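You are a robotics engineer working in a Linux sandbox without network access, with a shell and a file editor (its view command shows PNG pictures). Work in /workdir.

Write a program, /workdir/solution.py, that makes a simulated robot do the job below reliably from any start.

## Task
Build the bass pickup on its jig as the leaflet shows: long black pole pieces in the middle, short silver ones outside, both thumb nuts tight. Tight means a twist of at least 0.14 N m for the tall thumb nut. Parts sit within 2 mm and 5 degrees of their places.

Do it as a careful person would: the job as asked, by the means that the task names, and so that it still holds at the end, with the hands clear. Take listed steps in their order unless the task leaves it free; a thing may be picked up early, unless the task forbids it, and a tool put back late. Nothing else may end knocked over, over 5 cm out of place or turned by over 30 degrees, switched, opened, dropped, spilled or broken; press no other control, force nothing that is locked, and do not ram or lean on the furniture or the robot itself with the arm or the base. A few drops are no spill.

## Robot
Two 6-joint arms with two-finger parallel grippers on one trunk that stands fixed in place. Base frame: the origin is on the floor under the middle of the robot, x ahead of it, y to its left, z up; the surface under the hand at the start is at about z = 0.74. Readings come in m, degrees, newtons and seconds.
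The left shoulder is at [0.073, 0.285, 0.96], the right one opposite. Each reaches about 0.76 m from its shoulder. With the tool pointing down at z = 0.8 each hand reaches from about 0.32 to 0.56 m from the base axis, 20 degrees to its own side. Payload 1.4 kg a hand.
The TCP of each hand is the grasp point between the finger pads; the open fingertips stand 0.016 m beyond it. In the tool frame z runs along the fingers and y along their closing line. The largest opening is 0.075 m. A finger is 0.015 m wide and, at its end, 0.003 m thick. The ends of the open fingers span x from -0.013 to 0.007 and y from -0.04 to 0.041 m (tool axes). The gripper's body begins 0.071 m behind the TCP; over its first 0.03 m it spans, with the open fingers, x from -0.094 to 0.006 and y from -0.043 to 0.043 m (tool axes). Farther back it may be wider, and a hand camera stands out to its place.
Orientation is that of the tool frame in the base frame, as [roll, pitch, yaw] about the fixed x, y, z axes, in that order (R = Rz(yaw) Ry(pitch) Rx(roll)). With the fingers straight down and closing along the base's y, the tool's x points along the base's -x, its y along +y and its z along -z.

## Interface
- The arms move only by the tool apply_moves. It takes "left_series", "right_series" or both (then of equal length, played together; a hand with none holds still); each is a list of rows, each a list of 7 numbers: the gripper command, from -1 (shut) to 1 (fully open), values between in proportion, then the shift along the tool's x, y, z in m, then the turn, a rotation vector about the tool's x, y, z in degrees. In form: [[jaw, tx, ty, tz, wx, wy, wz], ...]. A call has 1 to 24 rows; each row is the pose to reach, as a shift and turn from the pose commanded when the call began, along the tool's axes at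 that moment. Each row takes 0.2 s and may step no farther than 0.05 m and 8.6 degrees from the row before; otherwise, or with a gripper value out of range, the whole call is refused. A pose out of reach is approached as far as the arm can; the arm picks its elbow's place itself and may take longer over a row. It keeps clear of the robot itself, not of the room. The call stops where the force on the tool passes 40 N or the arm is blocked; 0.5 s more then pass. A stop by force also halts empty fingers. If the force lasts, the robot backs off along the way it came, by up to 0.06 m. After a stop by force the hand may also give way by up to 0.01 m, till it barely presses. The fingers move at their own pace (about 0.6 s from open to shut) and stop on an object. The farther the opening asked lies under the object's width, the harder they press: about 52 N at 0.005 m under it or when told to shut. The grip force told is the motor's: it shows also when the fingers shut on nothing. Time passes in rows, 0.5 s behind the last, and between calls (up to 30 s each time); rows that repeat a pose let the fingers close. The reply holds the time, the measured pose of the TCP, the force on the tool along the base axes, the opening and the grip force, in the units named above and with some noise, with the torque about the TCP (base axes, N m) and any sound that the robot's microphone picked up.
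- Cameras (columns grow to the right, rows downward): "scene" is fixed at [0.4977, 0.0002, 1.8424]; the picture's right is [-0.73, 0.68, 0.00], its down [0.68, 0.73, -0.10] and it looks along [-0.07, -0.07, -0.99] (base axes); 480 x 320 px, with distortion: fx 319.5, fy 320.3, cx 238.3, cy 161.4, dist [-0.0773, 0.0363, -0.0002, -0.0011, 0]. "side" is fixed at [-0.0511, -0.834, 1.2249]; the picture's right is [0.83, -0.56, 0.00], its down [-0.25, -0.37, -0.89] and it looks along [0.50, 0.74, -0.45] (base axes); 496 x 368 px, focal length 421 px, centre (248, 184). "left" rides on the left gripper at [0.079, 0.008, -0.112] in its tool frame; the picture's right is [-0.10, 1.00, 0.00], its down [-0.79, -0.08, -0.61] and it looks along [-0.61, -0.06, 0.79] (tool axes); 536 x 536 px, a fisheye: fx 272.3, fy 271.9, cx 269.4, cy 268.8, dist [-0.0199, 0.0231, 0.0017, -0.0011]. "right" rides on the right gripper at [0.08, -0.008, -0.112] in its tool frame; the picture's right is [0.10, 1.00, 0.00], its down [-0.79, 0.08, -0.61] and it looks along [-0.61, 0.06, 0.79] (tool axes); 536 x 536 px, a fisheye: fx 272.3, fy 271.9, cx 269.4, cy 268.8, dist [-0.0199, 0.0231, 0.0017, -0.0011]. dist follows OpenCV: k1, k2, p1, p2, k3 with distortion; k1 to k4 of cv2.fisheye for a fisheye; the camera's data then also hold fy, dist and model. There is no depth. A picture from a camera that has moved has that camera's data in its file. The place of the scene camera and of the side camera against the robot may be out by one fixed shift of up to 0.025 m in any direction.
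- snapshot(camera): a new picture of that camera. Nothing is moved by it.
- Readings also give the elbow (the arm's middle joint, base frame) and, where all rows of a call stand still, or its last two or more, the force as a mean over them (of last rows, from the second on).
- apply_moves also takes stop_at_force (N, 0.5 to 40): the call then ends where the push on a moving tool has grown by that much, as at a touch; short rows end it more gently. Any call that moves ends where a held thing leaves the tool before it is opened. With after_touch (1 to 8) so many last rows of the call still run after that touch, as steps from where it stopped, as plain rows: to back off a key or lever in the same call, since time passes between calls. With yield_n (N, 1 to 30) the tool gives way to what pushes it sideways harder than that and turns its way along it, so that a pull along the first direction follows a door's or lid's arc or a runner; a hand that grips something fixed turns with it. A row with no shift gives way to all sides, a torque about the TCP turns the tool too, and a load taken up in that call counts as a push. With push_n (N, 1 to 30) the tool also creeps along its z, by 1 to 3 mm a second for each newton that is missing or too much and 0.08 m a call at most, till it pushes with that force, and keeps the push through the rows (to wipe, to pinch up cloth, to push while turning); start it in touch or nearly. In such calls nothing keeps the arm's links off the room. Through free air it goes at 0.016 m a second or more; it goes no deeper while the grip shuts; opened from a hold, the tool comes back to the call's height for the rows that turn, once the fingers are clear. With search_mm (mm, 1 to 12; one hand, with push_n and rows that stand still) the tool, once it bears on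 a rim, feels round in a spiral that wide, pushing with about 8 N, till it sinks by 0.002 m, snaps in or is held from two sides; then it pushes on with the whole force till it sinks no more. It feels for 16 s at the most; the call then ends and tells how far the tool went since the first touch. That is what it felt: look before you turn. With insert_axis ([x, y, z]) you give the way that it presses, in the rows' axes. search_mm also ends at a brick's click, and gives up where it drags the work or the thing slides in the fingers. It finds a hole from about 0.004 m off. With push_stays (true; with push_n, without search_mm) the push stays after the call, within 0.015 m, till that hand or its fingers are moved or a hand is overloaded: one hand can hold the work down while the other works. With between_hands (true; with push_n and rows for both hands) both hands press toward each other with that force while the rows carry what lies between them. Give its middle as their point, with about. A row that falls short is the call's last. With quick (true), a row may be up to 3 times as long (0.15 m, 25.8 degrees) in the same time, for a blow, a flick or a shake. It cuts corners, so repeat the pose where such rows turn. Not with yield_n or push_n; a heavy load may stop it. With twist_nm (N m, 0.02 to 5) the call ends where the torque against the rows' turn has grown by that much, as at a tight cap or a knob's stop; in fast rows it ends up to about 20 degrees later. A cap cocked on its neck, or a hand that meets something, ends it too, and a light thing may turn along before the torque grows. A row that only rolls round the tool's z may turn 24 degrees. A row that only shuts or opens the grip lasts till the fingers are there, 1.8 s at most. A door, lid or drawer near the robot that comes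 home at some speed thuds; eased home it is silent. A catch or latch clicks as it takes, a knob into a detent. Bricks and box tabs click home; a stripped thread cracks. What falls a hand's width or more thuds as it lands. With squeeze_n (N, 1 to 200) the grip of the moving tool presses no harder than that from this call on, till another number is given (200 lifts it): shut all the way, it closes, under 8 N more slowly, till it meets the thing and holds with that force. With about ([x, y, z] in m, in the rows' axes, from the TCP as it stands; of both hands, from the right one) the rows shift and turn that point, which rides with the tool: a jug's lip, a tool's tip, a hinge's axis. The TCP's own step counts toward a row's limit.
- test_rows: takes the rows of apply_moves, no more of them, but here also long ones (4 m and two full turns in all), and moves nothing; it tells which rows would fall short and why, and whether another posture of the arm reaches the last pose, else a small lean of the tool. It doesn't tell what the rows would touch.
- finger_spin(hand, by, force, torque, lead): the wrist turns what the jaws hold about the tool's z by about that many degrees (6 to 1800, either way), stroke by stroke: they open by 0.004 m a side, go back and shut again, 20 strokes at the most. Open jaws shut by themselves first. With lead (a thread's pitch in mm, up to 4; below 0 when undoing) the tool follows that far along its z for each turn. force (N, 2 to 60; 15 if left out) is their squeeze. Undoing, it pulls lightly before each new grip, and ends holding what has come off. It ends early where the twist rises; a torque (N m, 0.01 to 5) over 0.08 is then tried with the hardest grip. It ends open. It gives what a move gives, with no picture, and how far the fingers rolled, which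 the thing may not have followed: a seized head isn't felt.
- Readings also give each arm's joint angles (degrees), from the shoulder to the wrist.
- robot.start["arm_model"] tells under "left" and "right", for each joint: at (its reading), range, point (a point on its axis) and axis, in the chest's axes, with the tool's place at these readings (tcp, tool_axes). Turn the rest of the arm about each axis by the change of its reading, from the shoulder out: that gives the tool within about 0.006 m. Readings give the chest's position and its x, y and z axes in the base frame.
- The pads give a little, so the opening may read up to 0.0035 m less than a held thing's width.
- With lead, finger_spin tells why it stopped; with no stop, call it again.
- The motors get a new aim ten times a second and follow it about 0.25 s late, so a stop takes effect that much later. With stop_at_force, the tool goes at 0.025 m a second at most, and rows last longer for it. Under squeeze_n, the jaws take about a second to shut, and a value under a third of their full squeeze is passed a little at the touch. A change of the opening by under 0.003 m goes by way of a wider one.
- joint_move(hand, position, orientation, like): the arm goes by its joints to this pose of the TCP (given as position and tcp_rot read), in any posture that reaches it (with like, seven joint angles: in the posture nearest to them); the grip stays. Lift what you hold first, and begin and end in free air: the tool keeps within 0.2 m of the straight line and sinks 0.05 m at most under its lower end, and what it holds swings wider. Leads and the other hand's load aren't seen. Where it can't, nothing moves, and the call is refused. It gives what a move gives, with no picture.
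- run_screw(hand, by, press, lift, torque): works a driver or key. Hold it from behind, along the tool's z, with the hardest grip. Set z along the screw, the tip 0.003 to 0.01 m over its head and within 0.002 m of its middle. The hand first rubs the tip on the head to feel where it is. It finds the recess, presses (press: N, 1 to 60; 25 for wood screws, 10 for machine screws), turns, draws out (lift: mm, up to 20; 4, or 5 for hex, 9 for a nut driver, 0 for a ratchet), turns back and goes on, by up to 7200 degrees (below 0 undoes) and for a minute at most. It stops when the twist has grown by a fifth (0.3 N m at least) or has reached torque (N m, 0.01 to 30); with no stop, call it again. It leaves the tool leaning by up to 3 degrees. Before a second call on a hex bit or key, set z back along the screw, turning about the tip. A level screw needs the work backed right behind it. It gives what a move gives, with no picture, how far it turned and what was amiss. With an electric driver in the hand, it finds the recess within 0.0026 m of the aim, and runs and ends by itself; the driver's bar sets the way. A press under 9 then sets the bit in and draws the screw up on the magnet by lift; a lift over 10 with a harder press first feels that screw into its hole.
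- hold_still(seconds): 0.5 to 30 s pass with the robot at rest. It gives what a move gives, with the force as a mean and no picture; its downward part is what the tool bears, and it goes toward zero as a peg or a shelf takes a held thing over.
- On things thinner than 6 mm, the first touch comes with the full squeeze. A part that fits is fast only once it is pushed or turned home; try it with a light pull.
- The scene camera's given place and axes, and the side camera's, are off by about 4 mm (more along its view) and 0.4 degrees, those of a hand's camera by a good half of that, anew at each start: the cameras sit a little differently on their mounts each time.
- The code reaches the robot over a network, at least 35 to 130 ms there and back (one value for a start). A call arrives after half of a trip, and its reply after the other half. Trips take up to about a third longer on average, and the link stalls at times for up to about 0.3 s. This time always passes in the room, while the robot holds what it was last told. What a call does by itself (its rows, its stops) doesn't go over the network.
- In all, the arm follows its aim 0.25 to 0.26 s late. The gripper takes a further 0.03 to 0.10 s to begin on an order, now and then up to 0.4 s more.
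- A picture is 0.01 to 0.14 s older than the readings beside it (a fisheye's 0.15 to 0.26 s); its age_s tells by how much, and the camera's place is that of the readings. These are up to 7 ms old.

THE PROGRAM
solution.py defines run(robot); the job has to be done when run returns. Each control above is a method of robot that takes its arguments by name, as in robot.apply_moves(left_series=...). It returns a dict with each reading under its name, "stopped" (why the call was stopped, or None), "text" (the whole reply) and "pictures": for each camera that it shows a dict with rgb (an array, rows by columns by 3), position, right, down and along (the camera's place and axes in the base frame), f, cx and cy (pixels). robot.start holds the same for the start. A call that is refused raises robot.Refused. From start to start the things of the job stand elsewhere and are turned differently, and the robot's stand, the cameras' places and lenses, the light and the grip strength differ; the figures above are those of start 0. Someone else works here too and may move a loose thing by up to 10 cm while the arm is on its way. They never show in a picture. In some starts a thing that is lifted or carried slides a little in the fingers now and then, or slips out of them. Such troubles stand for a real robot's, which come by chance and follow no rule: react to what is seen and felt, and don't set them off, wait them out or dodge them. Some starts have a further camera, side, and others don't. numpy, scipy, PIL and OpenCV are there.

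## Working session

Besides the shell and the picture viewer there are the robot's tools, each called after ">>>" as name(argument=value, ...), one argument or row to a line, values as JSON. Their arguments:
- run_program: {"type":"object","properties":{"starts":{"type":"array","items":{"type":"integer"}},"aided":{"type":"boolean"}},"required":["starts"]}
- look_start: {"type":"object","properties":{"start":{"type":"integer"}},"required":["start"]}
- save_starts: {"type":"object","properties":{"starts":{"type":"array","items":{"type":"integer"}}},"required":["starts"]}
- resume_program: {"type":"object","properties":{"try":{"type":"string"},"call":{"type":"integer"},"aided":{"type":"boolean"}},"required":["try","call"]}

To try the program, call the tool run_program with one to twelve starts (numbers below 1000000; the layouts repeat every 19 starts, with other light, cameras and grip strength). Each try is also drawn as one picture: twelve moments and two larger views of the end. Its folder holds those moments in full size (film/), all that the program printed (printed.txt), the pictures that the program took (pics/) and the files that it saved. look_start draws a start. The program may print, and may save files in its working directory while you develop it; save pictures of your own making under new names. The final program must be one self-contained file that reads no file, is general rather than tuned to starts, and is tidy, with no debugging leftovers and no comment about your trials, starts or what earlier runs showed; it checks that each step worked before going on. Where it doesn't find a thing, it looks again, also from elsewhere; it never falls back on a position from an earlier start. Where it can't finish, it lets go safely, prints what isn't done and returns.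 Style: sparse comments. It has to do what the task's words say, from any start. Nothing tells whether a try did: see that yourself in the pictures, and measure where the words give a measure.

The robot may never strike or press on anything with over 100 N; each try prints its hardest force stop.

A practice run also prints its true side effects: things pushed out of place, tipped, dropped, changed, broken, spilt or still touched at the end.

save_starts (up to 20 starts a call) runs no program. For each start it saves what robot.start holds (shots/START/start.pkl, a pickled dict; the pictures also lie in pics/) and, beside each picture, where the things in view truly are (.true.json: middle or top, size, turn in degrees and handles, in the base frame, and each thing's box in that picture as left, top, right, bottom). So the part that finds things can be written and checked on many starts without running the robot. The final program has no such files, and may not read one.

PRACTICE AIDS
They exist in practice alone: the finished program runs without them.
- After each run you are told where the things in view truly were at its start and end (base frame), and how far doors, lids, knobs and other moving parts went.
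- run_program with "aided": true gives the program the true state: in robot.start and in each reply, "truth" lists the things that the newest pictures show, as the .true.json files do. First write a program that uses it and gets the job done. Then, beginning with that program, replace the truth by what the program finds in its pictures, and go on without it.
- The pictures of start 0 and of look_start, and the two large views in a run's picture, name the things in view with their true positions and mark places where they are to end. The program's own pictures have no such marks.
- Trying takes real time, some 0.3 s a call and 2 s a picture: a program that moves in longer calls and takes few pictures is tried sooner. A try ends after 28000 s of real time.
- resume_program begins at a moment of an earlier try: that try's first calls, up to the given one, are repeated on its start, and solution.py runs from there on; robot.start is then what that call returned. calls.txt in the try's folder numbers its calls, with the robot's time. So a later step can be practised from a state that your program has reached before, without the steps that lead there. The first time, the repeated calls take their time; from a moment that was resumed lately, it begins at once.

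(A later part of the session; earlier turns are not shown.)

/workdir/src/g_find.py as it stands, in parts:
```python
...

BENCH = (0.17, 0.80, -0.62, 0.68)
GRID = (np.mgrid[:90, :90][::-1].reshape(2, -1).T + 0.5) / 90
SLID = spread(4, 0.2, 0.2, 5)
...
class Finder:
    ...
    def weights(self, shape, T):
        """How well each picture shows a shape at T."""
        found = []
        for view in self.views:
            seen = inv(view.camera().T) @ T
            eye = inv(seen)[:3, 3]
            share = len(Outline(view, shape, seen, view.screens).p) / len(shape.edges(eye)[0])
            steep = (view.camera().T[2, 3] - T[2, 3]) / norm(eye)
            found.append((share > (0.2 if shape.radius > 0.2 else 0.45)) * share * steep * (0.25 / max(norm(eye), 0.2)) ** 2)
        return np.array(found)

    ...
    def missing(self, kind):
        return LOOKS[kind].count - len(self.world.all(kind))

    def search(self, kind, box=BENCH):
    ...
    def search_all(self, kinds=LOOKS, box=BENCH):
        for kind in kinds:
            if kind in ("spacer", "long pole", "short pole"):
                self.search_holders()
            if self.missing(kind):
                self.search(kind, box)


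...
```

```bash
cd /workdir; cat src/h_job.py; cd dev; cat aid.py
```

```text
# ---------------------------------------------------------------- the job

# Where a part sits on the plate (the plate on the jig), how far over that it first meets what guides it,
# and how well it has to be aimed there, in mm and degrees.
Seat = collections.namedtuple("Seat", "kind T entry aim twist")
SEATS = ([Seat("plate", place(z=JIG_TOP), STUD_TOP - JIG_TOP, 0.3, 0.2)]
         + [Seat("spacer", place(x, 0, PLATE_TOP, 90), PIN_TOP - PLATE_TOP, 0.3, 0.6) for x in (39.5, -39.5)]
         + [Seat("bar", place(z=PLATE_TOP), 5.9, 0.4, 0.6)]
         + [Seat("coil", place(0, y, 7.6), PIN_TOP - 7.6, 0.3, 0.3) for y in (-16, 16)]
         + [Seat("long pole", place(*p, PLATE_TOP), 18.6, 0.5, 3) for p in INNER]
         + [Seat("short pole", place(*p, PLATE_TOP), 18.6, 0.5, 3) for p in OUTER]
         + [Seat("shell", place(z=PLATE_TOP), 18.6, 0.35, 0.2)]
         + [Seat("nut", place(*p, 4.6), STUD_TOP - JIG_TOP - 4.6, 0.4, 3) for p in STUDS])


class Job:
    def __init__(self, robot):
        self.robot, self.world = robot, World()
        self.arms = [Arm(robot, self.world, name) for name in SIDE]
        self.jig = None

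    # ---- getting about

    def over(self, arm, T, height=TRAVEL):
        T = shifted(T, UP * max(0, height - T[2, 3]))
        inward = unit((shoulder(arm.side) - T[:3, 3]) * [1, 1, 0])
        for _ in range(30):
            if arm.margin(T) > 0:
                break
            T = shifted(T, inward * 0.005)
        return T

    def travel(self, arm, T, opening=None):
        """Up, across and down to T."""
        for other in self.arms:
            if other is not arm and norm(other.T[:3, 3] - self.rest(other)[:3, 3]) > 0.05:
                self.park(other)
        self.cross(arm, T, opening)

    def cross(self, arm, T, opening=None):
        if arm.T[2, 3] < TRAVEL - 0.05:
            arm.line(self.over(arm, arm.T, arm.T[2, 3] + 0.05), speed=0.6)
        arm.go(self.over(arm, arm.T), self.over(arm, T), T, opening=opening)

    def rest(self, arm):
        return frame((0.2, -0.5 * arm.side, 0.95), downward(-50 * arm.side))

    def park(self, arm):
        self.cross(arm, self.rest(arm))

    def aimed(self, arm, point, yaw, pitch, distance):
        """The tool's frame that has the point in the free part of its camera's picture."""
        R = downward(yaw, pitch)
        spot = arm.mount.local[:3, 3] + distance * np.array([-np.sin(0.4), 0, np.cos(0.4)])
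        return frame(point - R @ spot, R)

    # ---- seeing

    def look(self, arm, *things):
        view = arm.view()
        return view, [self.world.observe(view, thing) for thing in things]

    def look_at_jig(self, arm):
        """Views of the jig from several postures tell the arm's errors."""
        toward = np.degrees(np.arctan2(*(self.jig.centre - shoulder(arm.side))[1::-1]))
        for swing, pitch, distance in ((0, -10, 0.26), (-60, 0, 0.19), (-10, 25, 0.19), (60, 10, 0.19), (45, -15, 0.25)):
            for lean in range(pitch, 50, 5):
                T = self.aimed(arm, self.jig.centre, toward + swing * arm.side, lean, distance)
                if arm.margin(T) > 5 and T[2, 3] > 0.83:
                    self.travel(arm, T)
                    self.look(arm, self.jig)
                    break

    def landmarks(self, thing):
        near = [t for t in self.world.all("jig", "tray", "rack") if norm(t.centre - thing.centre) < 0.13]
        return near

    # ---- taking

    def pick(self, thing, grip):
        arm = grip.arm
        G = grip_frame(grip.style, grip.yaw, grip.pitch)
        self.travel(arm, self.over(arm, thing.T @ G, thing.T[2, 3] + G[2, 3] + 0.06), opening=0.075)
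        view, _ = self.look(arm, *self.landmarks(thing))
        self.world.observe(view, thing, SLID, TIPPED)
        arm.line(raised(thing.T @ G, 24), opening=min(grip.opening + 0.012, 0.075))
        view, _ = self.look(arm, *self.landmarks(thing))
        self.world.observe(view, thing, SLID, TIPPED)
        arm.line(raised(thing.T @ G, 3), speed=0.25, opening=grip.opening)
        self.look(arm, *self.landmarks(thing), thing)
        fine = 0.8 if grip.style.yaws is ROUND else 1.5
        arm.settle(thing.T @ G, (fine, fine, 0.8, 0.8, 0.8, 1.0))
        if grip.style.tip == 0:
            arm.line(raised(thing.T @ G, -5))
        self.look(arm, *self.landmarks(thing), thing)
        arm.grip(0.0)
        arm.play([arm.sent] * 2)
        self.attach(arm, thing, grip)
        arm.line(raised(arm.T, 30), speed=0.3)
        view = arm.view()
        self.world.observe(view, thing, self.slip(thing))

    def slip(self, thing, shift=2.5, swing=4.0):
        """How a held thing can slide between the pads, in its own frame."""
        A = adjoint(inv(thing.local) @ frame(PAD))
        return A @ sigmas(shift, 0.1, shift, 0.2, swing, 0.2) @ A.T

    def attach(self, arm, thing, grip):
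        thing.put(thing.pose, 0.0, arm)
        arm.held = thing
        G = grip_frame(grip.style, grip.yaw, grip.pitch)
        pinch = G @ frame(PAD)
        A = adjoint(pinch)
        whirl = 0.1 if grip.style.yaws is ROUND else 2
        thing.loosen(A @ sigmas(0.3, 2, 0.3, 2, 0.7, whirl) @ A.T)
        self.world.assume(arm.pose.inv() @ thing.pose @ pinch, frame(PAD), sigmas(99, 0.25, 99, 0.4, 99, 0.3))

    # ---- putting

    def base(self, seat):
        return self.jig if seat.kind == "plate" else self.world.all("plate")[0]

    def guides(self, seat):
        """The things whose edges tell where the seat is."""
        placed = [t for t in self.world.things if t.seat]
        kinds = {"bar": ("plate", "spacer"), "coil": ("plate", "spacer"), "nut": ("shell",)}.get(seat.kind, ("plate", "coil"))
        return [self.jig] + [t for t in placed if t.kind in kinds]

    def offset(self, arm, seat, goal):
        """The held part's pose against its seat in the seat's axes, and how each joint changes that."""
        part = arm.held
        D = inv(self.base(seat).T @ goal) @ part.T
        return untwist(D) / UNITS, np.kron(np.eye(2), D[:3, :3]) @ adjoint(inv(part.local)) @ arm.J / UNITS[:, None]

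    def aim(self, arm, seat, goal, shift):
        """Nudges the part over its seat, to where lowering the shoulder alone will bring it onto its guides."""
        tolerance = np.array([seat.aim, seat.aim, 1.6, 1.0, 0.8, seat.twist])
        for attempt in range(14):
            view, _ = self.look(arm, *self.guides(seat))
            self.world.observe(view, arm.held, self.slip(arm.held))
            x, J = self.offset(arm, seat, goal)
            x[:2] -= shift
            x[2] -= seat.entry
            onto = np.eye(6) - np.outer(J[:, 1], np.eye(6)[2]) / J[2, 1]
            onto[2] = np.eye(6)[2]
            miss = (np.eye(6)[2] * 2.6 - onto @ x) / tolerance
            trace("aim", x, miss)
            if np.abs(miss).max() < 1 + 0.04 * attempt:
                return x[2], J[2, 1]
            arm.nudge(arm.best_nudge(miss, onto @ J / tolerance[:, None]))
        return x[2], J[2, 1]

    def insert(self, arm, seat, goal):
        thing, base = arm.held, self.base(seat)

        def tool(height):
            return raised(base.T @ goal, height) @ inv(thing.local)

        self.travel(arm, tool(seat.entry + 22))
        view, _ = self.look(arm, *self.guides(seat))
        self.world.observe(view, thing, self.slip(thing))
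        arm.line(tool(seat.entry + 6), speed=0.25)
        checkpoint(self, arm, seat, goal)
        for attempt in range(6):
            height, rate = self.aim(arm, seat, goal, np.zeros(2))
            q = arm.q.copy()
            down = q + np.eye(6)[1] * (arm.friction[0, 1] + (height + 5) / -rate)
            arm.play([(q + down) / 2 + np.eye(6)[1] * 0.3, down, down, down])
            x, _ = self.offset(arm, seat, goal)
            trace("tap", x, x[2] - seat.entry)
            view, _ = self.look(arm, *self.guides(seat))
            self.world.observe(view, thing, self.slip(thing))
            x, _ = self.offset(arm, seat, goal)
            trace("tapped", x, x[2] - seat.entry)
            if x[2] < seat.entry - 2:
                break
            arm.play([q - np.eye(6)[1] * (arm.friction[1, 1] + 0.1)] * 3 + [q])
        else:
            raise Stuck("the part does not go onto its guides")
        drop = max(0, 20.2 + 1 - PLATE_TOP - STYLES[thing.kind][0].tip) if "pole" in thing.kind else -2
        arm.line(tool(drop), speed=0.15)
        trace("down", self.offset(arm, seat, goal)[0])
        self.look(arm, *self.guides(seat), thing)

    def release(self, arm, opening):
        thing = arm.held
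        arm.grip(opening)
        thing.put(thing.pose, spread(0.5, 0.5, 0.5, 0.5))
        arm.held = None
        arm.line(raised(arm.T, 30), speed=0.3)

    def mount(self, thing, seat):
        way = direct_way(self.world, self.arms, thing, thing.T, self.base(seat).T @ seat.T)
        if not way:
            raise Stuck("no way to take the " + thing.kind)
        _, take, put = way
        trace("way", thing.kind, take, put)
        self.pick(thing, take)
        goal = seat.T @ place(yaw=put.yaw - take.yaw)
        self.insert(take.arm, seat, goal)
        self.release(take.arm, put.opening)
        thing.put(self.base(seat).pose @ goal, spread(0.3, 0.1, 0.1, min(seat.twist * 1.5, 1)))
        view, _ = self.look(take.arm, *self.guides(seat))
        quality = self.world.observe(view, thing)
        thing.seat = seat
        trace("seated", thing.kind, quality, untwist(inv(self.base(seat).T @ goal) @ thing.T) / UNITS)


# ================================================================ development harness
import os, pickle, time, io, traceback
np.set_printoptions(precision=2, suppress=True, linewidth=170)
CALLS = [0]; T0 = time.time(); LAST = {}; NPIC = [0]; RECORD = [False]; QUIET = [False]
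def trace(*a):
    with open('dbg.txt', 'a') as f:
        print('%4d' % CALLS[0], *[round(float(x), 2) if isinstance(x, float) else x for x in a], file=f)
Arm.__repr__ = lambda s: s.name
Grip.__repr__ = lambda g: '<%s w%.0f p%d y%d o%.0f c%.2f>' % (g.arm.name, g.style.width, g.pitch, g.yaw, g.opening * 1e3, g.cost)
Thing.__repr__ = lambda t: '%s(%.0f,%.0f,%.1f,%.0f,%.1f)' % (t.kind, *(t.T[:2, 3] * 1e3), (t.T[2, 3] - TABLE) * 1e3, yaw_of(t.T), tilt_of(t.T))
class Spy:
    def __init__(s, robot): s.r = robot; s.start = robot.start; s.Refused = robot.Refused
    def __getattr__(s, name):
        if name.startswith('__'): raise AttributeError(name)
        f = getattr(s.r, name)
        def call(**k):
            r = f(**k); CALLS[0] += 1
            if RECORD[0]: os.makedirs('rec', exist_ok=True); pickle.dump((name, r), open('rec/%04d.pkl' % CALLS[0], 'wb'))
            if name == 'snapshot':
                flush(); LAST['truth'] = r.get('truth'); LAST['cam'] = k['camera']; LAST['call'] = CALLS[0]
            else:
                LAST['reply'] = r
                ex = [l for l in r['text'].split('\n') if not l.startswith(('left_', 'right_', 'chest', 'time_s', 'left joints', 'right joints'))]
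                if ex or r['stopped']: trace('  !', name, r['stopped'], ex)
            return r
        return call
DRAW = []
def flush():
    if not DRAW: return
    os.makedirs('ov', exist_ok=True)
    view = DRAW[0][0]
    pickle.dump(([(kind, view.lens(apply(m.pose, m.outline.p)).astype(np.float32), getattr(m.outline, 'weight', np.zeros(len(m.outline.p))).astype(np.float16), m.quality) for _, kind, m in DRAW],
                 cv2.imencode('.jpg', view.rgb.astype(np.uint8), [1, 95])[1]), open('ov/%04d.pkl' % LAST.get('call', 0), 'wb'))
    trace('   see', LAST.get('cam'), ' '.join(LAST.pop('notes', [])))
    DRAW.clear()
_match, _observe = World.match, World.observe
def match(s, view, thing, *a, **k):
    r = _match(s, view, thing, *a, **k); LAST.setdefault('m', []).append(r); return r
def observe(s, view, thing, *a, **k):
    LAST['m'] = []; q = _observe(s, view, thing, *a, **k)
    if LAST['m'] and not QUIET[0]:
        i = int(np.argmin([abs(m[2].quality - q) for m in LAST['m']])); seen, _, m = LAST['m'][i]
        d = untwist(inv(seen.T) @ m.pose) / UNITS
        DRAW.append((view, thing.kind, m)); LAST.setdefault('notes', []).append('%s%s:%.2f(%.1f,%.1f)' % (thing.kind.replace(' ', ''), '*' * i, q, norm(d[:3]), norm(d[3:])))
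    return q
World.match, World.observe = match, observe
_trace = trace
def trace(*a):
    if DRAW and a[0] != '   see': flush()
    _trace(*a)
class Pick(pickle.Pickler):
    def persistent_id(s, o):
        if isinstance(o, Spy): return ('robot',)
        if isinstance(o, type) and globals().get(o.__name__) is o: return ('g', o.__name__)
        if isinstance(o, Shape): return ('shape', [k for k, v in SHAPES.items() if v is o][0])
        if o is ROUND: return ('g', 'ROUND')
        if isinstance(o, Seat): return ('seat', [i for i, x in enumerate(SEATS) if x is o][0])
        if isinstance(o, View): return ('none',)
def checkpoint(*state):
    os.makedirs('ck', exist_ok=True)
    for a in state[0].arms: a.reply = {k: v for k, v in a.reply.items() if k not in ('pictures', 'truth', 'arm_model')}
    with open('ck/%04d.pkl' % CALLS[0], 'wb') as f: Pick(f).dump(state)
    trace('checkpoint')
def restore(robot, run, call):
    class U(pickle.Unpickler):
        def persistent_load(s, p): return {'robot': lambda: robot, 'g': lambda: globals()[p[1]], 'shape': lambda: SHAPES[p[1]], 'seat': lambda: SEATS[p[1]], 'none': lambda: None}[p[0]]()
    CALLS[0] = call
    return U(open('/workdir/runs/%s/ck/%04d.pkl' % (run, call), 'rb')).load()
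KINDS = {'pickup base plate': 'plate', 'ferrite bar': 'bar', 'maple spacer': 'spacer', 'pickup coil': 'coil', 'short pole piece': 'short pole', 'long pole piece': 'long pole',
         'pickup shell': 'shell', 'tall thumb nut': 'nut', 'pickup parts board': 'tray', 'pole piece rack': 'rack'}
JIGS = {0: (0.505, -0.07), 4: (0.446, -0.035), 6: (0.452, 0.128), 10: (0.503, 0.025)}
def start_number(): return int(os.getcwd().split('start')[-1].split('_')[0])
def truth_things(job, truth):
    w = job.world
    job.jig = Thing(w, 'jig', frame((*JIGS[start_number() % 19], TABLE), rot('z', 90)), spread(8, 0.2, 0.05, 1.5))
    seen = {(t['name'], tuple(t['centre'])): t for t in truth}
    for t in seen.values():
        kind = KINDS[t['name']]
        T = frame((*(np.array(t['centre'][:2]) + RNG.normal(size=2) * 0.002), t['foot_top_z'][0]), rot('z', t['yaw'] + (90 if kind == 'spacer' else 0)))
        Thing(w, kind, T, spread(4, 0.3, 0.2, 2))
    trace(w.things)
def all_truth():
    import json, glob
    return [t for f in glob.glob('/workdir/shots/%d/pics/*.true.json' % (start_number() % 19)) for t in json.load(open(f))['things']]
def guarded(f):
    def run(robot):
        try: f(Spy(robot))
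        except Exception: trace(traceback.format_exc()); print(traceback.format_exc()[-600:])
        flush(); trace('cpu', time.process_time(), 'real', time.time() - T0)
    return run
```

```bash
cd /workdir/dev; for f in mk.sh rep.py s1.py s2.py sall.sh d1.py fake.py brief.sh ov.py x2.py; do echo "=== $f"; cat $f; done; ls ../runs
```

```text
=== mk.sh
#!/bin/bash
cd /workdir; cat src/*.py dev/aid.py dev/$1 > solution.py; python3 -m py_compile solution.py
=== rep.py
# replays recorded replies: from rep import *; robot=Replay(dir)
import pickle,os,sys,glob,time,json,numpy as np
G={'__name__':'sol'};exec(open('/workdir/solution.py').read(),G);globals().update({k:v for k,v in G.items() if not k.startswith('__')})
def records(run):
    d=glob.glob('/workdir/runs/'+run)[0]
    return pickle.load(open(d+'/start.pkl','rb')),[pickle.load(open(f,'rb')) for f in sorted(glob.glob(d+'/rec/*.pkl'))]
class Stub:
    def __init__(s,start): s.start=start
def replay_views(run):
    """yields (job, arm, view) for each hand picture"""
    start,rec=records(run);job=Job(Stub(start))
    for arm in job.arms: arm.find_mount(arm.view(start['pictures'][arm.name]))
    for name,r in rec:
        if name!='snapshot':
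            for arm in job.arms:
                q=np.array(r[arm.name+'_joint angles'])[[0,1,3,4,5,6]]
                if np.abs(q-arm.q).max()>0.3: arm.take(r)
        else:
            for arm in job.arms:
                if arm.name in r['pictures']: yield job,arm,arm.view(r['pictures'][arm.name])
def truths(run):
    start,rec=records(run);L=list(start['truth'])
    for name,r in rec: L+=r.get('truth') or []
    return list({(t['name'],tuple(np.round(t['centre'],2))):t for t in L}.values())
=== s1.py
from rep import *
import rep
QUIET[0]=True
G['trace']=lambda *a:print(*[round(float(x),2) if isinstance(x,float) else x for x in a]) if VERB else None
VERB=False
def calibrated(s):
    views=[];first=set()
    for job,arm,view in replay_views('013_start%d'%s):
        w=job.world;guess=None
        if arm.name not in first:
            F=Finder(w,[view]) if not w.things else None
            mask=Finder.clear_part(view)
            sc,T=TEMPLATES['jig'][0].spots([view],[mask],(.33,.67,-.22,.27),1,1.5)[0]
            if not w.things: job.jig=w.add('jig',known(T),spread(40,.3,.05,8))
            T=T@place(yaw=180*round(wrap(yaw_of(job.jig.T)-yaw_of(T))/180))
            guess=inv(view.camera().T)@T;first.add(arm.name)
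        wt=Finder(w,[view]).weights(job.jig.shape,job.jig.T)[0]
        q=w.observe(view,job.jig,guess=guess,least=.45) if wt>.12 else 0
        print('%.2f/%.2f'%(q,wt),end=' ')
        views.append(w.keep(view))
    print();print(s,job.jig,job.arms[0].error[:12],job.arms[1].error[:12])
    return job,views
if __name__=='__main__':
    for s in (0,1,2,3,5,7,8,9,10,15,16,17): calibrated(s)
=== s2.py
import s1
from s1 import *
def survey(s):
    job,views=calibrated(s);s1.VERB=True;t0=time.time()
    F=Finder(job.world,views);F.search_all()
    s1.VERB=False
    for t in truths('013_start%d'%s):
        if t['name'] not in KINDS: continue
        k=KINDS[t['name']];c=[x for x in job.world.all(k)];d=min([norm(x.centre-t['centre']) for x in c]+[9])
        if d>.004: print('TRUTH',k,t['centre'],t['tilt'],round(d*1e3,1))
    print('COUNT',s,{k:F.missing(k) for k in LOOKS if F.missing(k)},job.world.all('leaflet'),round(time.time()-t0))
for s in sys.argv[1:]: survey(int(s))
=== sall.sh
(python3 s2.py 0 1 2 3 5 7 > /tmp/sa.txt 2>&1 &  python3 s2.py 8 9 10 15 16 17 > /tmp/sb.txt 2>&1; wait); cat /tmp/sa.txt /tmp/sb.txt | grep -E "TRUTH|COUNT|Error|line"
cat /tmp/sa.txt /tmp/sb.txt | grep found | sed 's/(.*) / /; s/ pole/pole/' | python3 -c "
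import sys,collections,numpy as np
D=collections.defaultdict(list)
for l in sys.stdin: p=l.split();D[p[1]].append(list(map(float,p[2:])))
for k,v in D.items(): print(k,len(v),*[np.percentile(c,[0,10,50,90,100]).round(2) for c in np.array(v).T])"
=== d1.py
@guarded
def run(robot):
    job = Job(robot); RECORD[0] = True
    pickle.dump({k: v for k, v in robot.start.items()}, open('start.pkl', 'wb'))
    for arm in job.arms: trace('mount', arm.find_mount(arm.view(robot.start['pictures'][arm.name])))
    for arm in job.arms[::-1]: job.park(arm)
    def viewpoint(arm, point, yaw, pitch, distance):
        for lean in range(pitch, 50, 3):
            T = job.aimed(arm, np.array([*point, TABLE]), yaw, lean, distance)
            if arm.margin(T) > 6: return T
    jig = None
    for arm in job.arms:
        s = -arm.side
        for p, yaw, pitch, d in [((.47, .05 * s), -25, 0, .36), (None, -85, 0, .24), (None, 25, 0, .25), ((.64, .22 * s), 0, 15, .30), ((.55, .5 * s), 30, 0, .31), ((.30, .36 * s), 20, -20, .32), ((.29, .1 * s), -50, -20, .31)]:
            T = viewpoint(arm, jig if p is None else p, yaw * s, pitch, d)
            if T is None: trace('skip', p); continue
            job.travel(arm, T); view = arm.view()
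            if jig is None:
                sp = TEMPLATES['jig'][0].spots(view, view.camera().T, np.ones(view.rgb.shape[:2], np.float32), (.35, .65, -.2, .25), 3, 1.5)
                trace([(round(a, 2), T[:2, 3], yaw_of(T)) for a, T in sp]); jig = sp[0][1][:2, 3]
    job.park(arm); robot.snapshot(camera='scene')
=== fake.py
# offline smoke test with a perfect robot that sees nothing
import pickle,os,sys,numpy as np
s=int(sys.argv[1]);os.makedirs(f'/tmp/fake_start{s}',exist_ok=True);os.chdir(f'/tmp/fake_start{s}');os.system('rm -rf dbg.txt ck ov')
G={'__name__':'sol'};exec(open('/workdir/solution.py').read(),G);globals().update({k:v for k,v in G.items() if not k.startswith('__')})
class R:
    class Refused(Exception):pass
    def __init__(s,n):
        s.start=pickle.load(open(f'/workdir/shots/{n}/start.pkl','rb'));s.T={h:read_pose(s.start,h) for h in SIDE};s.w={h:.075 for h in SIDE};s.t=0
    def apply_moves(s,**k):
        for h in SIDE:
            rows=k.get(h+'_series')
            if not rows:continue
            assert len(rows)<=24;prev=np.eye(4)
            for r in rows:
                T=twist(np.r_[r[1:4],np.array(r[4:])*DEG]);d=untwist(inv(prev)@T);prev=T
                assert k.get('quick') or norm(d[:3])<=.05 and norm(d[3:])<=8.6*DEG,(d,rows)
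            s.T[h]=s.T[h]@T;s.w[h]=.0375*(1+rows[-1][0]);s.t+=.2*len(rows)+.6
        r={'stopped':None,'text':'time_s: 1','time_s':s.t}
        for h in SIDE:
            r[h+'_position']=s.T[h][:3,3];r[h+'_tcp_rot']=Rotation.from_matrix(s.T[h][:3,:3]).as_euler('xyz',degrees=True);r[h+'_gripper_width']=s.w[h]
            r[h+'_joint angles']=np.insert(inverse(SIDE[h],s.T[h]),2,0);r[h+'_force']=[0,0,0];r[h+'_moment']=[0,0,0]
        return r
    def snapshot(s,camera):
        p=dict(s.start['pictures'][camera])
        if camera in SIDE:p['rgb']=p['rgb']*0+100
        return {'pictures':{camera:p},'truth':[]}
r=R(s);G['run'](r);print(r.t)
=== brief.sh
#!/bin/bash
awk '/ aim /{n++;last=$0;next} / see |checkpoint/{next} {if(n){print substr(last,1,110) "  n=" n;n=0}; print substr($0,1,170)}' /workdir/runs/$1*/dbg.txt
=== ov.py
# python3 ov.py RUN call call ... [-z zoom] [-b x0,y0,x1,y1] [-n]
import sys,pickle,glob,cv2,numpy as np
from base import grid,save
a=sys.argv[1:];run=glob.glob('/workdir/runs/'+a.pop(0)+'*')[0];k=2.5;box=None;marks=True;cols=3
while '-z' in a:i=a.index('-z');k=float(a[i+1]);del a[i:i+2]
while '-c' in a:i=a.index('-c');cols=int(a[i+1]);del a[i:i+2]
while '-b' in a:i=a.index('-b');box=list(map(int,a[i+1].split(',')));del a[i:i+2]
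if '-n' in a:a.remove('-n');marks=False
ims=[]
for c in a:
    L,j=pickle.load(open(f'{run}/ov/{int(c):04d}.pkl','rb'));im=cv2.imdecode(j,1)
    x0,y0,x1,y1=box or (165,135,375,315)
    im=cv2.resize((255*(im[y0:y1,x0:x1]/255)**.75).astype(np.uint8),None,fx=k,fy=k,interpolation=cv2.INTER_CUBIC)
    for kind,p,w,q in L if marks else []:
        for (u,v),ww in zip(p,w): cv2.circle(im,(int(((u-x0+.5)*k-.5)*16),int(((v-y0+.5)*k-.5)*16)),9,(0,255,0) if ww>.3 else (255,0,0),-1,cv2.LINE_AA,4)
    cv2.putText(im,c+' '+' '.join('%s%.2f'%(l[0][:2],l[3]) for l in L),(4,14),0,.45,(255,255,0),1,cv2.LINE_AA);ims.append(im)
save('../v/a.png',grid(ims,min(cols,len(ims))))
=== x2.py
@guarded
def run(robot):
    job = Job(robot); s = start_number()
    arm = job.arms[0 if s == 6 else 1]
    job.park(job.arms[1 if s == 6 else 0])
    T = frame((*JIGS[s], 0.83), downward(80 * arm.side, 20 if s == 10 else 5)); arm.go(raised(T, 50), T); q0 = arm.angles(T)
    F = FRICTION; d = np.array([1, 1, 1, 1, 1, 1.]); j2 = np.eye(6)[1]
    pats = {
     'a': lambda: [-(F + .8)] * 2 + [F * .7] * 3 + [0 * F],
     'b': lambda: [-(F + 1.6)] * 2 + [F * .7] * 3 + [0 * F],
     'c': lambda: [-(F + .8)] * 2 + [F] + [0 * F] * 2,
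     'd': lambda: [-(F + 1.6)] * 2 + [0 * F] * 3,
     'e': lambda: [-(F + 1.6)] * 2 + [-F * .3 - .8, F * .3 - .4, F * .7, F * .7] + [0 * F],
     'f': lambda: [a * F * [1, 1, -1, 1, 1, 1] for a in [3, -2.6, 2.3, -2, 1.7, -1.4, 1.1, -.8, 0]],
     'g': lambda: [-(F + 1.6)] * 3 + [F + 1] + [0 * F] * 2,
     'h': lambda: [a * F for a in [-2.2, 2.2] * 5 + [0]],
     'i': lambda: [a * F for a in [-1.7, 1.7] * 6 + [-1.4, 1.4, -1.2, 1.2, -1, 1, 0]],
    }
    for k, p in pats.items():
        E = []
        for i in range(10):
            g = q0 + RNG.normal(size=6) * 0.15
            arm.play([g + r for r in p()]); E.append(arm.q - g)
        E = np.array(E[1:]); trace(k, 'mean', E.mean(0), 'std', E.std(0), 'tip', (E @ (arm.T[:3, :3] @ arm.J[:3]).T).std(0) * 1e3)
002_start1
003_start0
004_start0
005_start0
006_start0
007_start10
007_start4
007_start6
008_start10
009_start10
009_start4
009_start6
010_start10
010_start4
010_start6
011_start4
011_start6
012_start10
012_start4
012_start6
013_start0
013_start1
013_start10
013_start15
013_start16
013_start17
013_start2
013_start3
013_start5
013_start7
013_start8
013_start9
```

```bash
cd /workdir; sed -i 's|/ len(shape.edges(eye)\[0\])|/ max(1, len(shape.edges(eye)[0]))|' src/g_find.py; cd dev; ./mk.sh d1.py; time bash sall.sh
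```

```text
TRUTH short pole [0.405, -0.171, 0.752] 0 132.4
COUNT 0 {'short pole': 1} [leaflet(207,186,132.0,-90,72.0)] 38
COUNT 1 {} [leaflet(204,36,132.1,-90,70.4)] 54
TRUTH coil [0.34, 0.265, 0.746] 0 150.3
TRUTH long pole [0.384, -0.277, 0.759] 0 44.9
COUNT 2 {'coil': 1, 'long pole': 1} [leaflet(210,400,132.0,-90,70.7)] 57
COUNT 3 {} [leaflet(264,205,134.8,-90,69.8)] 33
COUNT 5 {} [leaflet(193,210,131.6,-90,69.8)] 49
TRUTH coil [0.718, 0.471, 0.746] 0 527.9
TRUTH long pole [0.338, -0.034, 0.759] 0 45.2
COUNT 7 {'coil': 1} [leaflet(201,-200,132.5,-90,70.5)] 59
TRUTH bar [0.621, 0.228, 0.757] 15 9000.0
TRUTH coil [0.343, 0.096, 0.746] 0 421.0
TRUTH long pole [0.675, -0.022, 0.754] 0 264.8
COUNT 8 {'coil': 1, 'bar': 1, 'long pole': 1} [leaflet(261,100,129.9,-90,70.5)] 47
TRUTH long pole [0.385, -0.089, 0.759] 0 45.6
COUNT 9 {'long pole': 1} [leaflet(193,268,131.3,-91,69.2)] 48
TRUTH coil [0.341, -0.009, 0.747] 0 302.8
COUNT 10 {'coil': 1} [leaflet(191,196,132.9,-90,69.2)] 57
COUNT 15 {} [leaflet(202,68,132.0,-90,71.7)] 38
TRUTH plate [0.636, 0.289, 0.763] 21 19.9
COUNT 16 {} [leaflet(197,-225,132.0,-90,70.1)] 61
TRUTH plate [0.599, 0.046, 0.753] 8 4.1
TRUTH bar [0.559, -0.11, 0.743] 0 9000.0
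TRUTH spacer [0.437, 0.157, 0.757] 0 4.1
TRUTH coil [0.267, 0.072, 0.746] 0 5.1
TRUTH spacer [0.437, 0.092, 0.757] 0 4.5
COUNT 17 {'bar': 1} [leaflet(202,234,132.0,-91,71.9)] 54
leaflet 12 [0.32 0.36 0.52 0.58 0.76] [-1.65 -1.07 -0.4  -0.03  0.31] [-0.09 -0.06  0.    0.07  0.12]
tray 12 [0.45 0.51 0.62 0.67 0.67] [-0.74 -0.7  -0.67 -0.57 -0.45] [0.24 0.37 0.42 0.45 0.47]
rack 12 [0.48 0.5  0.58 0.67 0.73] [-0.76 -0.72 -0.55 -0.47 -0.47] [0.24 0.25 0.3  0.38 0.44]
shell 12 [0.55 0.56 0.65 0.72 0.75] [-0.22 -0.17 -0.07  0.03  0.05] [0.02 0.08 0.14 0.25 0.27]
plate 12 [0.5  0.52 0.64 0.7  0.74] [-0.56 -0.54 -0.44  0.09  0.35] [-0.15  0.38  0.88  0.94  0.96]
coil 20 [0.51 0.56 0.61 0.72 0.73] [-1.27 -1.21 -1.02 -0.82 -0.61] [-0.01  0.01  0.07  0.16  0.18]
longpole 45 [0.42 0.5  0.58 0.65 0.7 ] [-1.41 -1.25 -0.99 -0.69 -0.64] [-0.08 -0.08 -0.03  0.05  0.13]
shortpole 47 [0.37 0.43 0.51 0.59 0.69] [-0.08  0.13  0.33  0.47  0.53] [-0.18 -0.15 -0.03  0.01  0.04]
spacer 24 [0.47 0.54 0.65 0.72 0.8 ] [0.18 0.19 0.23 0.25 0.25] [0.15 0.19 0.31 0.39 0.4 ]
nut 24 [0.46 0.53 0.64 0.71 0.75] [-0.47 -0.43 -0.18  0.19  0.26] [0.28 0.37 0.82 0.92 0.93]
bar 10 [0.48 0.52 0.58 0.65 0.67] [-0.3  -0.29 -0.26 -0.24 -0.22] [-0.04 -0.04 -0.02 -0.02 -0.01]
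real	5m27.099s
user	10m34.855s
sys	0m1.948s
```

View /workdir/start0/pics/000_scene.png

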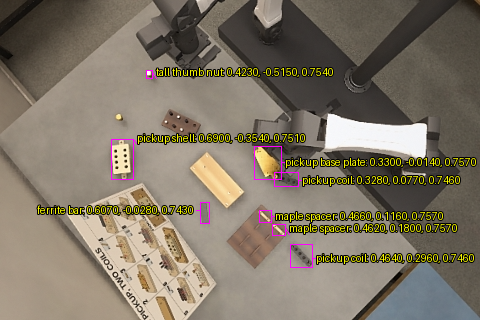

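```bash
cd /workdir; python3 - <<'E'
import re
p='src/g_find.py';s=open(p).read()
s=s.replace('''            if self.missing(kind):
                self.search(kind, box)''','''            if self.missing(kind):
                self.search(kind, BEHIND if kind == "leaflet" else box)''')
s=s.replace('''BENCH = (0.17, 0.80, -0.62, 0.68)''','''BENCH = (0.17, 0.80, -0.62, 0.68)
BEHIND = (0.62, 0.90, -0.5, 0.5)''')
open(p,'w').write(s)
E
cd dev; ./mk.sh d1.py; cp ../solution.py /tmp/sol_copy.py; time bash sall.sh; cat ../shots/0/pics/000_scene.true.json | head -c 1500
```

```text
COUNT 0 {} [leaflet(766,-59,131.3,-96,68.8)] 54
COUNT 1 {} [leaflet(709,-106,134.9,-93,68.7)] 46
TRUTH coil [0.34, 0.265, 0.746] 0 150.4
TRUTH long pole [0.384, -0.277, 0.759] 0 44.8
COUNT 2 {'coil': 1, 'long pole': 1} [leaflet(764,-85,131.7,-100,69.3)] 47
COUNT 3 {} [leaflet(789,255,132.6,-92,69.8)] 36
COUNT 5 {} [leaflet(733,33,130.7,-88,69.1)] 50
TRUTH bar [0.316, 0.37, 0.743] 0 122.4
TRUTH coil [0.718, 0.471, 0.746] 0 528.1
TRUTH long pole [0.338, -0.034, 0.759] 0 45.6
COUNT 7 {'coil': 1} [leaflet(696,183,132.9,-98,69.0)] 50
TRUTH bar [0.621, 0.228, 0.757] 15 9000.0
COUNT 8 {'bar': 1} [leaflet(794,-114,134.3,-81,69.2)] 52
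TRUTH long pole [0.385, -0.089, 0.759] 0 45.6
COUNT 9 {'long pole': 1} [leaflet(753,107,132.8,-86,69.5)] 46
TRUTH coil [0.341, -0.009, 0.747] 0 302.1
COUNT 10 {'coil': 1} [leaflet(761,139,132.8,-87,69.4)] 46
TRUTH short pole [0.306, -0.165, 0.745] 90 69.9
COUNT 15 {'short pole': 1} [leaflet(752,42,130.0,-87,70.3)] 46
TRUTH plate [0.636, 0.289, 0.763] 21 9000.0
COUNT 16 {'plate': 1} [leaflet(745,83,132.4,-89,69.6)] 55
COUNT 17 {'nut': 1} [leaflet(718,-200,133.3,-89,69.9)] 45
leaflet 12 [0.36 0.38 0.45 0.5  0.53] [-1.21 -1.09 -0.7   0.09  0.21] [0.05 0.06 0.1  0.26 0.33]
tray 12 [0.51 0.53 0.62 0.67 0.67] [-0.74 -0.69 -0.66 -0.57 -0.45] [0.24 0.37 0.43 0.46 0.47]
rack 12 [0.47 0.51 0.59 0.67 0.73] [-0.76 -0.72 -0.55 -0.47 -0.47] [0.24 0.25 0.3  0.38 0.44]
shell 12 [0.54 0.56 0.66 0.72 0.75] [-0.21 -0.17 -0.06  0.04  0.05] [0.03 0.08 0.14 0.25 0.27]
plate 11 [0.53 0.55 0.69 0.73 0.73] [-0.56 -0.51 -0.41  0.11  0.33] [-0.15  0.74  0.89  0.94  0.97]
coil 21 [0.49 0.57 0.65 0.72 0.73] [-1.23 -1.21 -0.97 -0.78 -0.61] [-0.01  0.    0.09  0.16  0.18]
longpole 46 [0.44 0.5  0.57 0.66 0.7 ] [-1.4  -1.27 -0.99 -0.69 -0.64] [-0.09 -0.08 -0.03  0.07  0.19]
shortpole 47 [0.37 0.44 0.51 0.59 0.69] [0.05 0.16 0.33 0.47 0.52] [-0.18 -0.15 -0.03  0.01  0.03]
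spacer 24 [0.47 0.55 0.65 0.73 0.8 ] [0.18 0.19 0.23 0.25 0.26] [0.15 0.19 0.31 0.39 0.4 ]
nut 23 [0.52 0.52 0.64 0.72 0.75] [-0.47 -0.44 -0.23  0.19  0.26] [0.28 0.37 0.84 0.92 0.93]
bar 11 [0.49 0.51 0.58 0.64 0.67] [-0.37 -0.33 -0.26 -0.24 -0.22] [-0.04 -0.04 -0.02 -0.02  0.  ]
{"time_s": 0.0, "things": [{"name": "pickup base plate", "centre": [0.33, -0.014, 0.757], "size": [0.137, 0.059, 0.019], "yaw": 71.0, "tilt": 7, "foot_top_z": [0.739, 0.775], "box": [254, 146, 281, 179]}, {"name": "ferrite bar", "centre": [0.607, -0.028, 0.743], "size": [0.069, 0.021, 0.006], "yaw": -126.0, "tilt": 0, "foot_top_z": [0.74, 0.746], "box": [200, 202, 209, 223]}, {"name": "maple spacer", "centre": [0.462, 0.18, 0.757], "size": [0.008, 0.048, 0.006], "yaw": 3.0, "tilt": 0, "foot_top_z": [0.754, 0.76], "box": [272, 224, 285, 235]}, {"name": "pickup coil", "centre": [0.328, 0.077, 0.746], "size": [0.09, 0.021, 0.013], "yaw": -64.0, "tilt": 0, "foot_top_z": [0.74, 0.753], "box": [274, 172, 298, 186]}, {"name": "maple spacer", "centre": [0.466, 0.116, 0.757], "size": [0.008, 0.048, 0.006], "yaw": 3.0, "tilt": 0, "foot_top_z": [0.754, 0.76], "box": [259, 210, 271, 222]}, {"name": "pickup coil", "centre": [0.464, 0.296, 0.746], "size": [0.09, 0.021, 0.013], "yaw": -90.0, "tilt": 0, "foot_top_z": [0.74, 0.753], "box": [290, 244, 312, 267]}, {"name": "short pole piece", "centre": [0.405, -0.171, 0.752], "size": [0.01, 0.01, 0.025], "yaw": -15.0, "tilt": 0, "foot_top_z": [0.74, 0.765]}, {"name": "long pole piece", "centre": [0.44, -0.298, 0.759], "size": [0.01, 0.01, 0.028], "yaw": -69.0, "tilt": 0, "foot_top_z": [0.745, 0.773]}, {"name": "long pole piece", "centre": [0.461, -0.354, 0.759], "size": [0.01, 0.01, 0.028], "yaw": -69.0, "tilt": 0, "foot_top_z": [0.745, 0.773]}
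real	5m12.624s
user	10m11.549s
sys	0m2.065s
```

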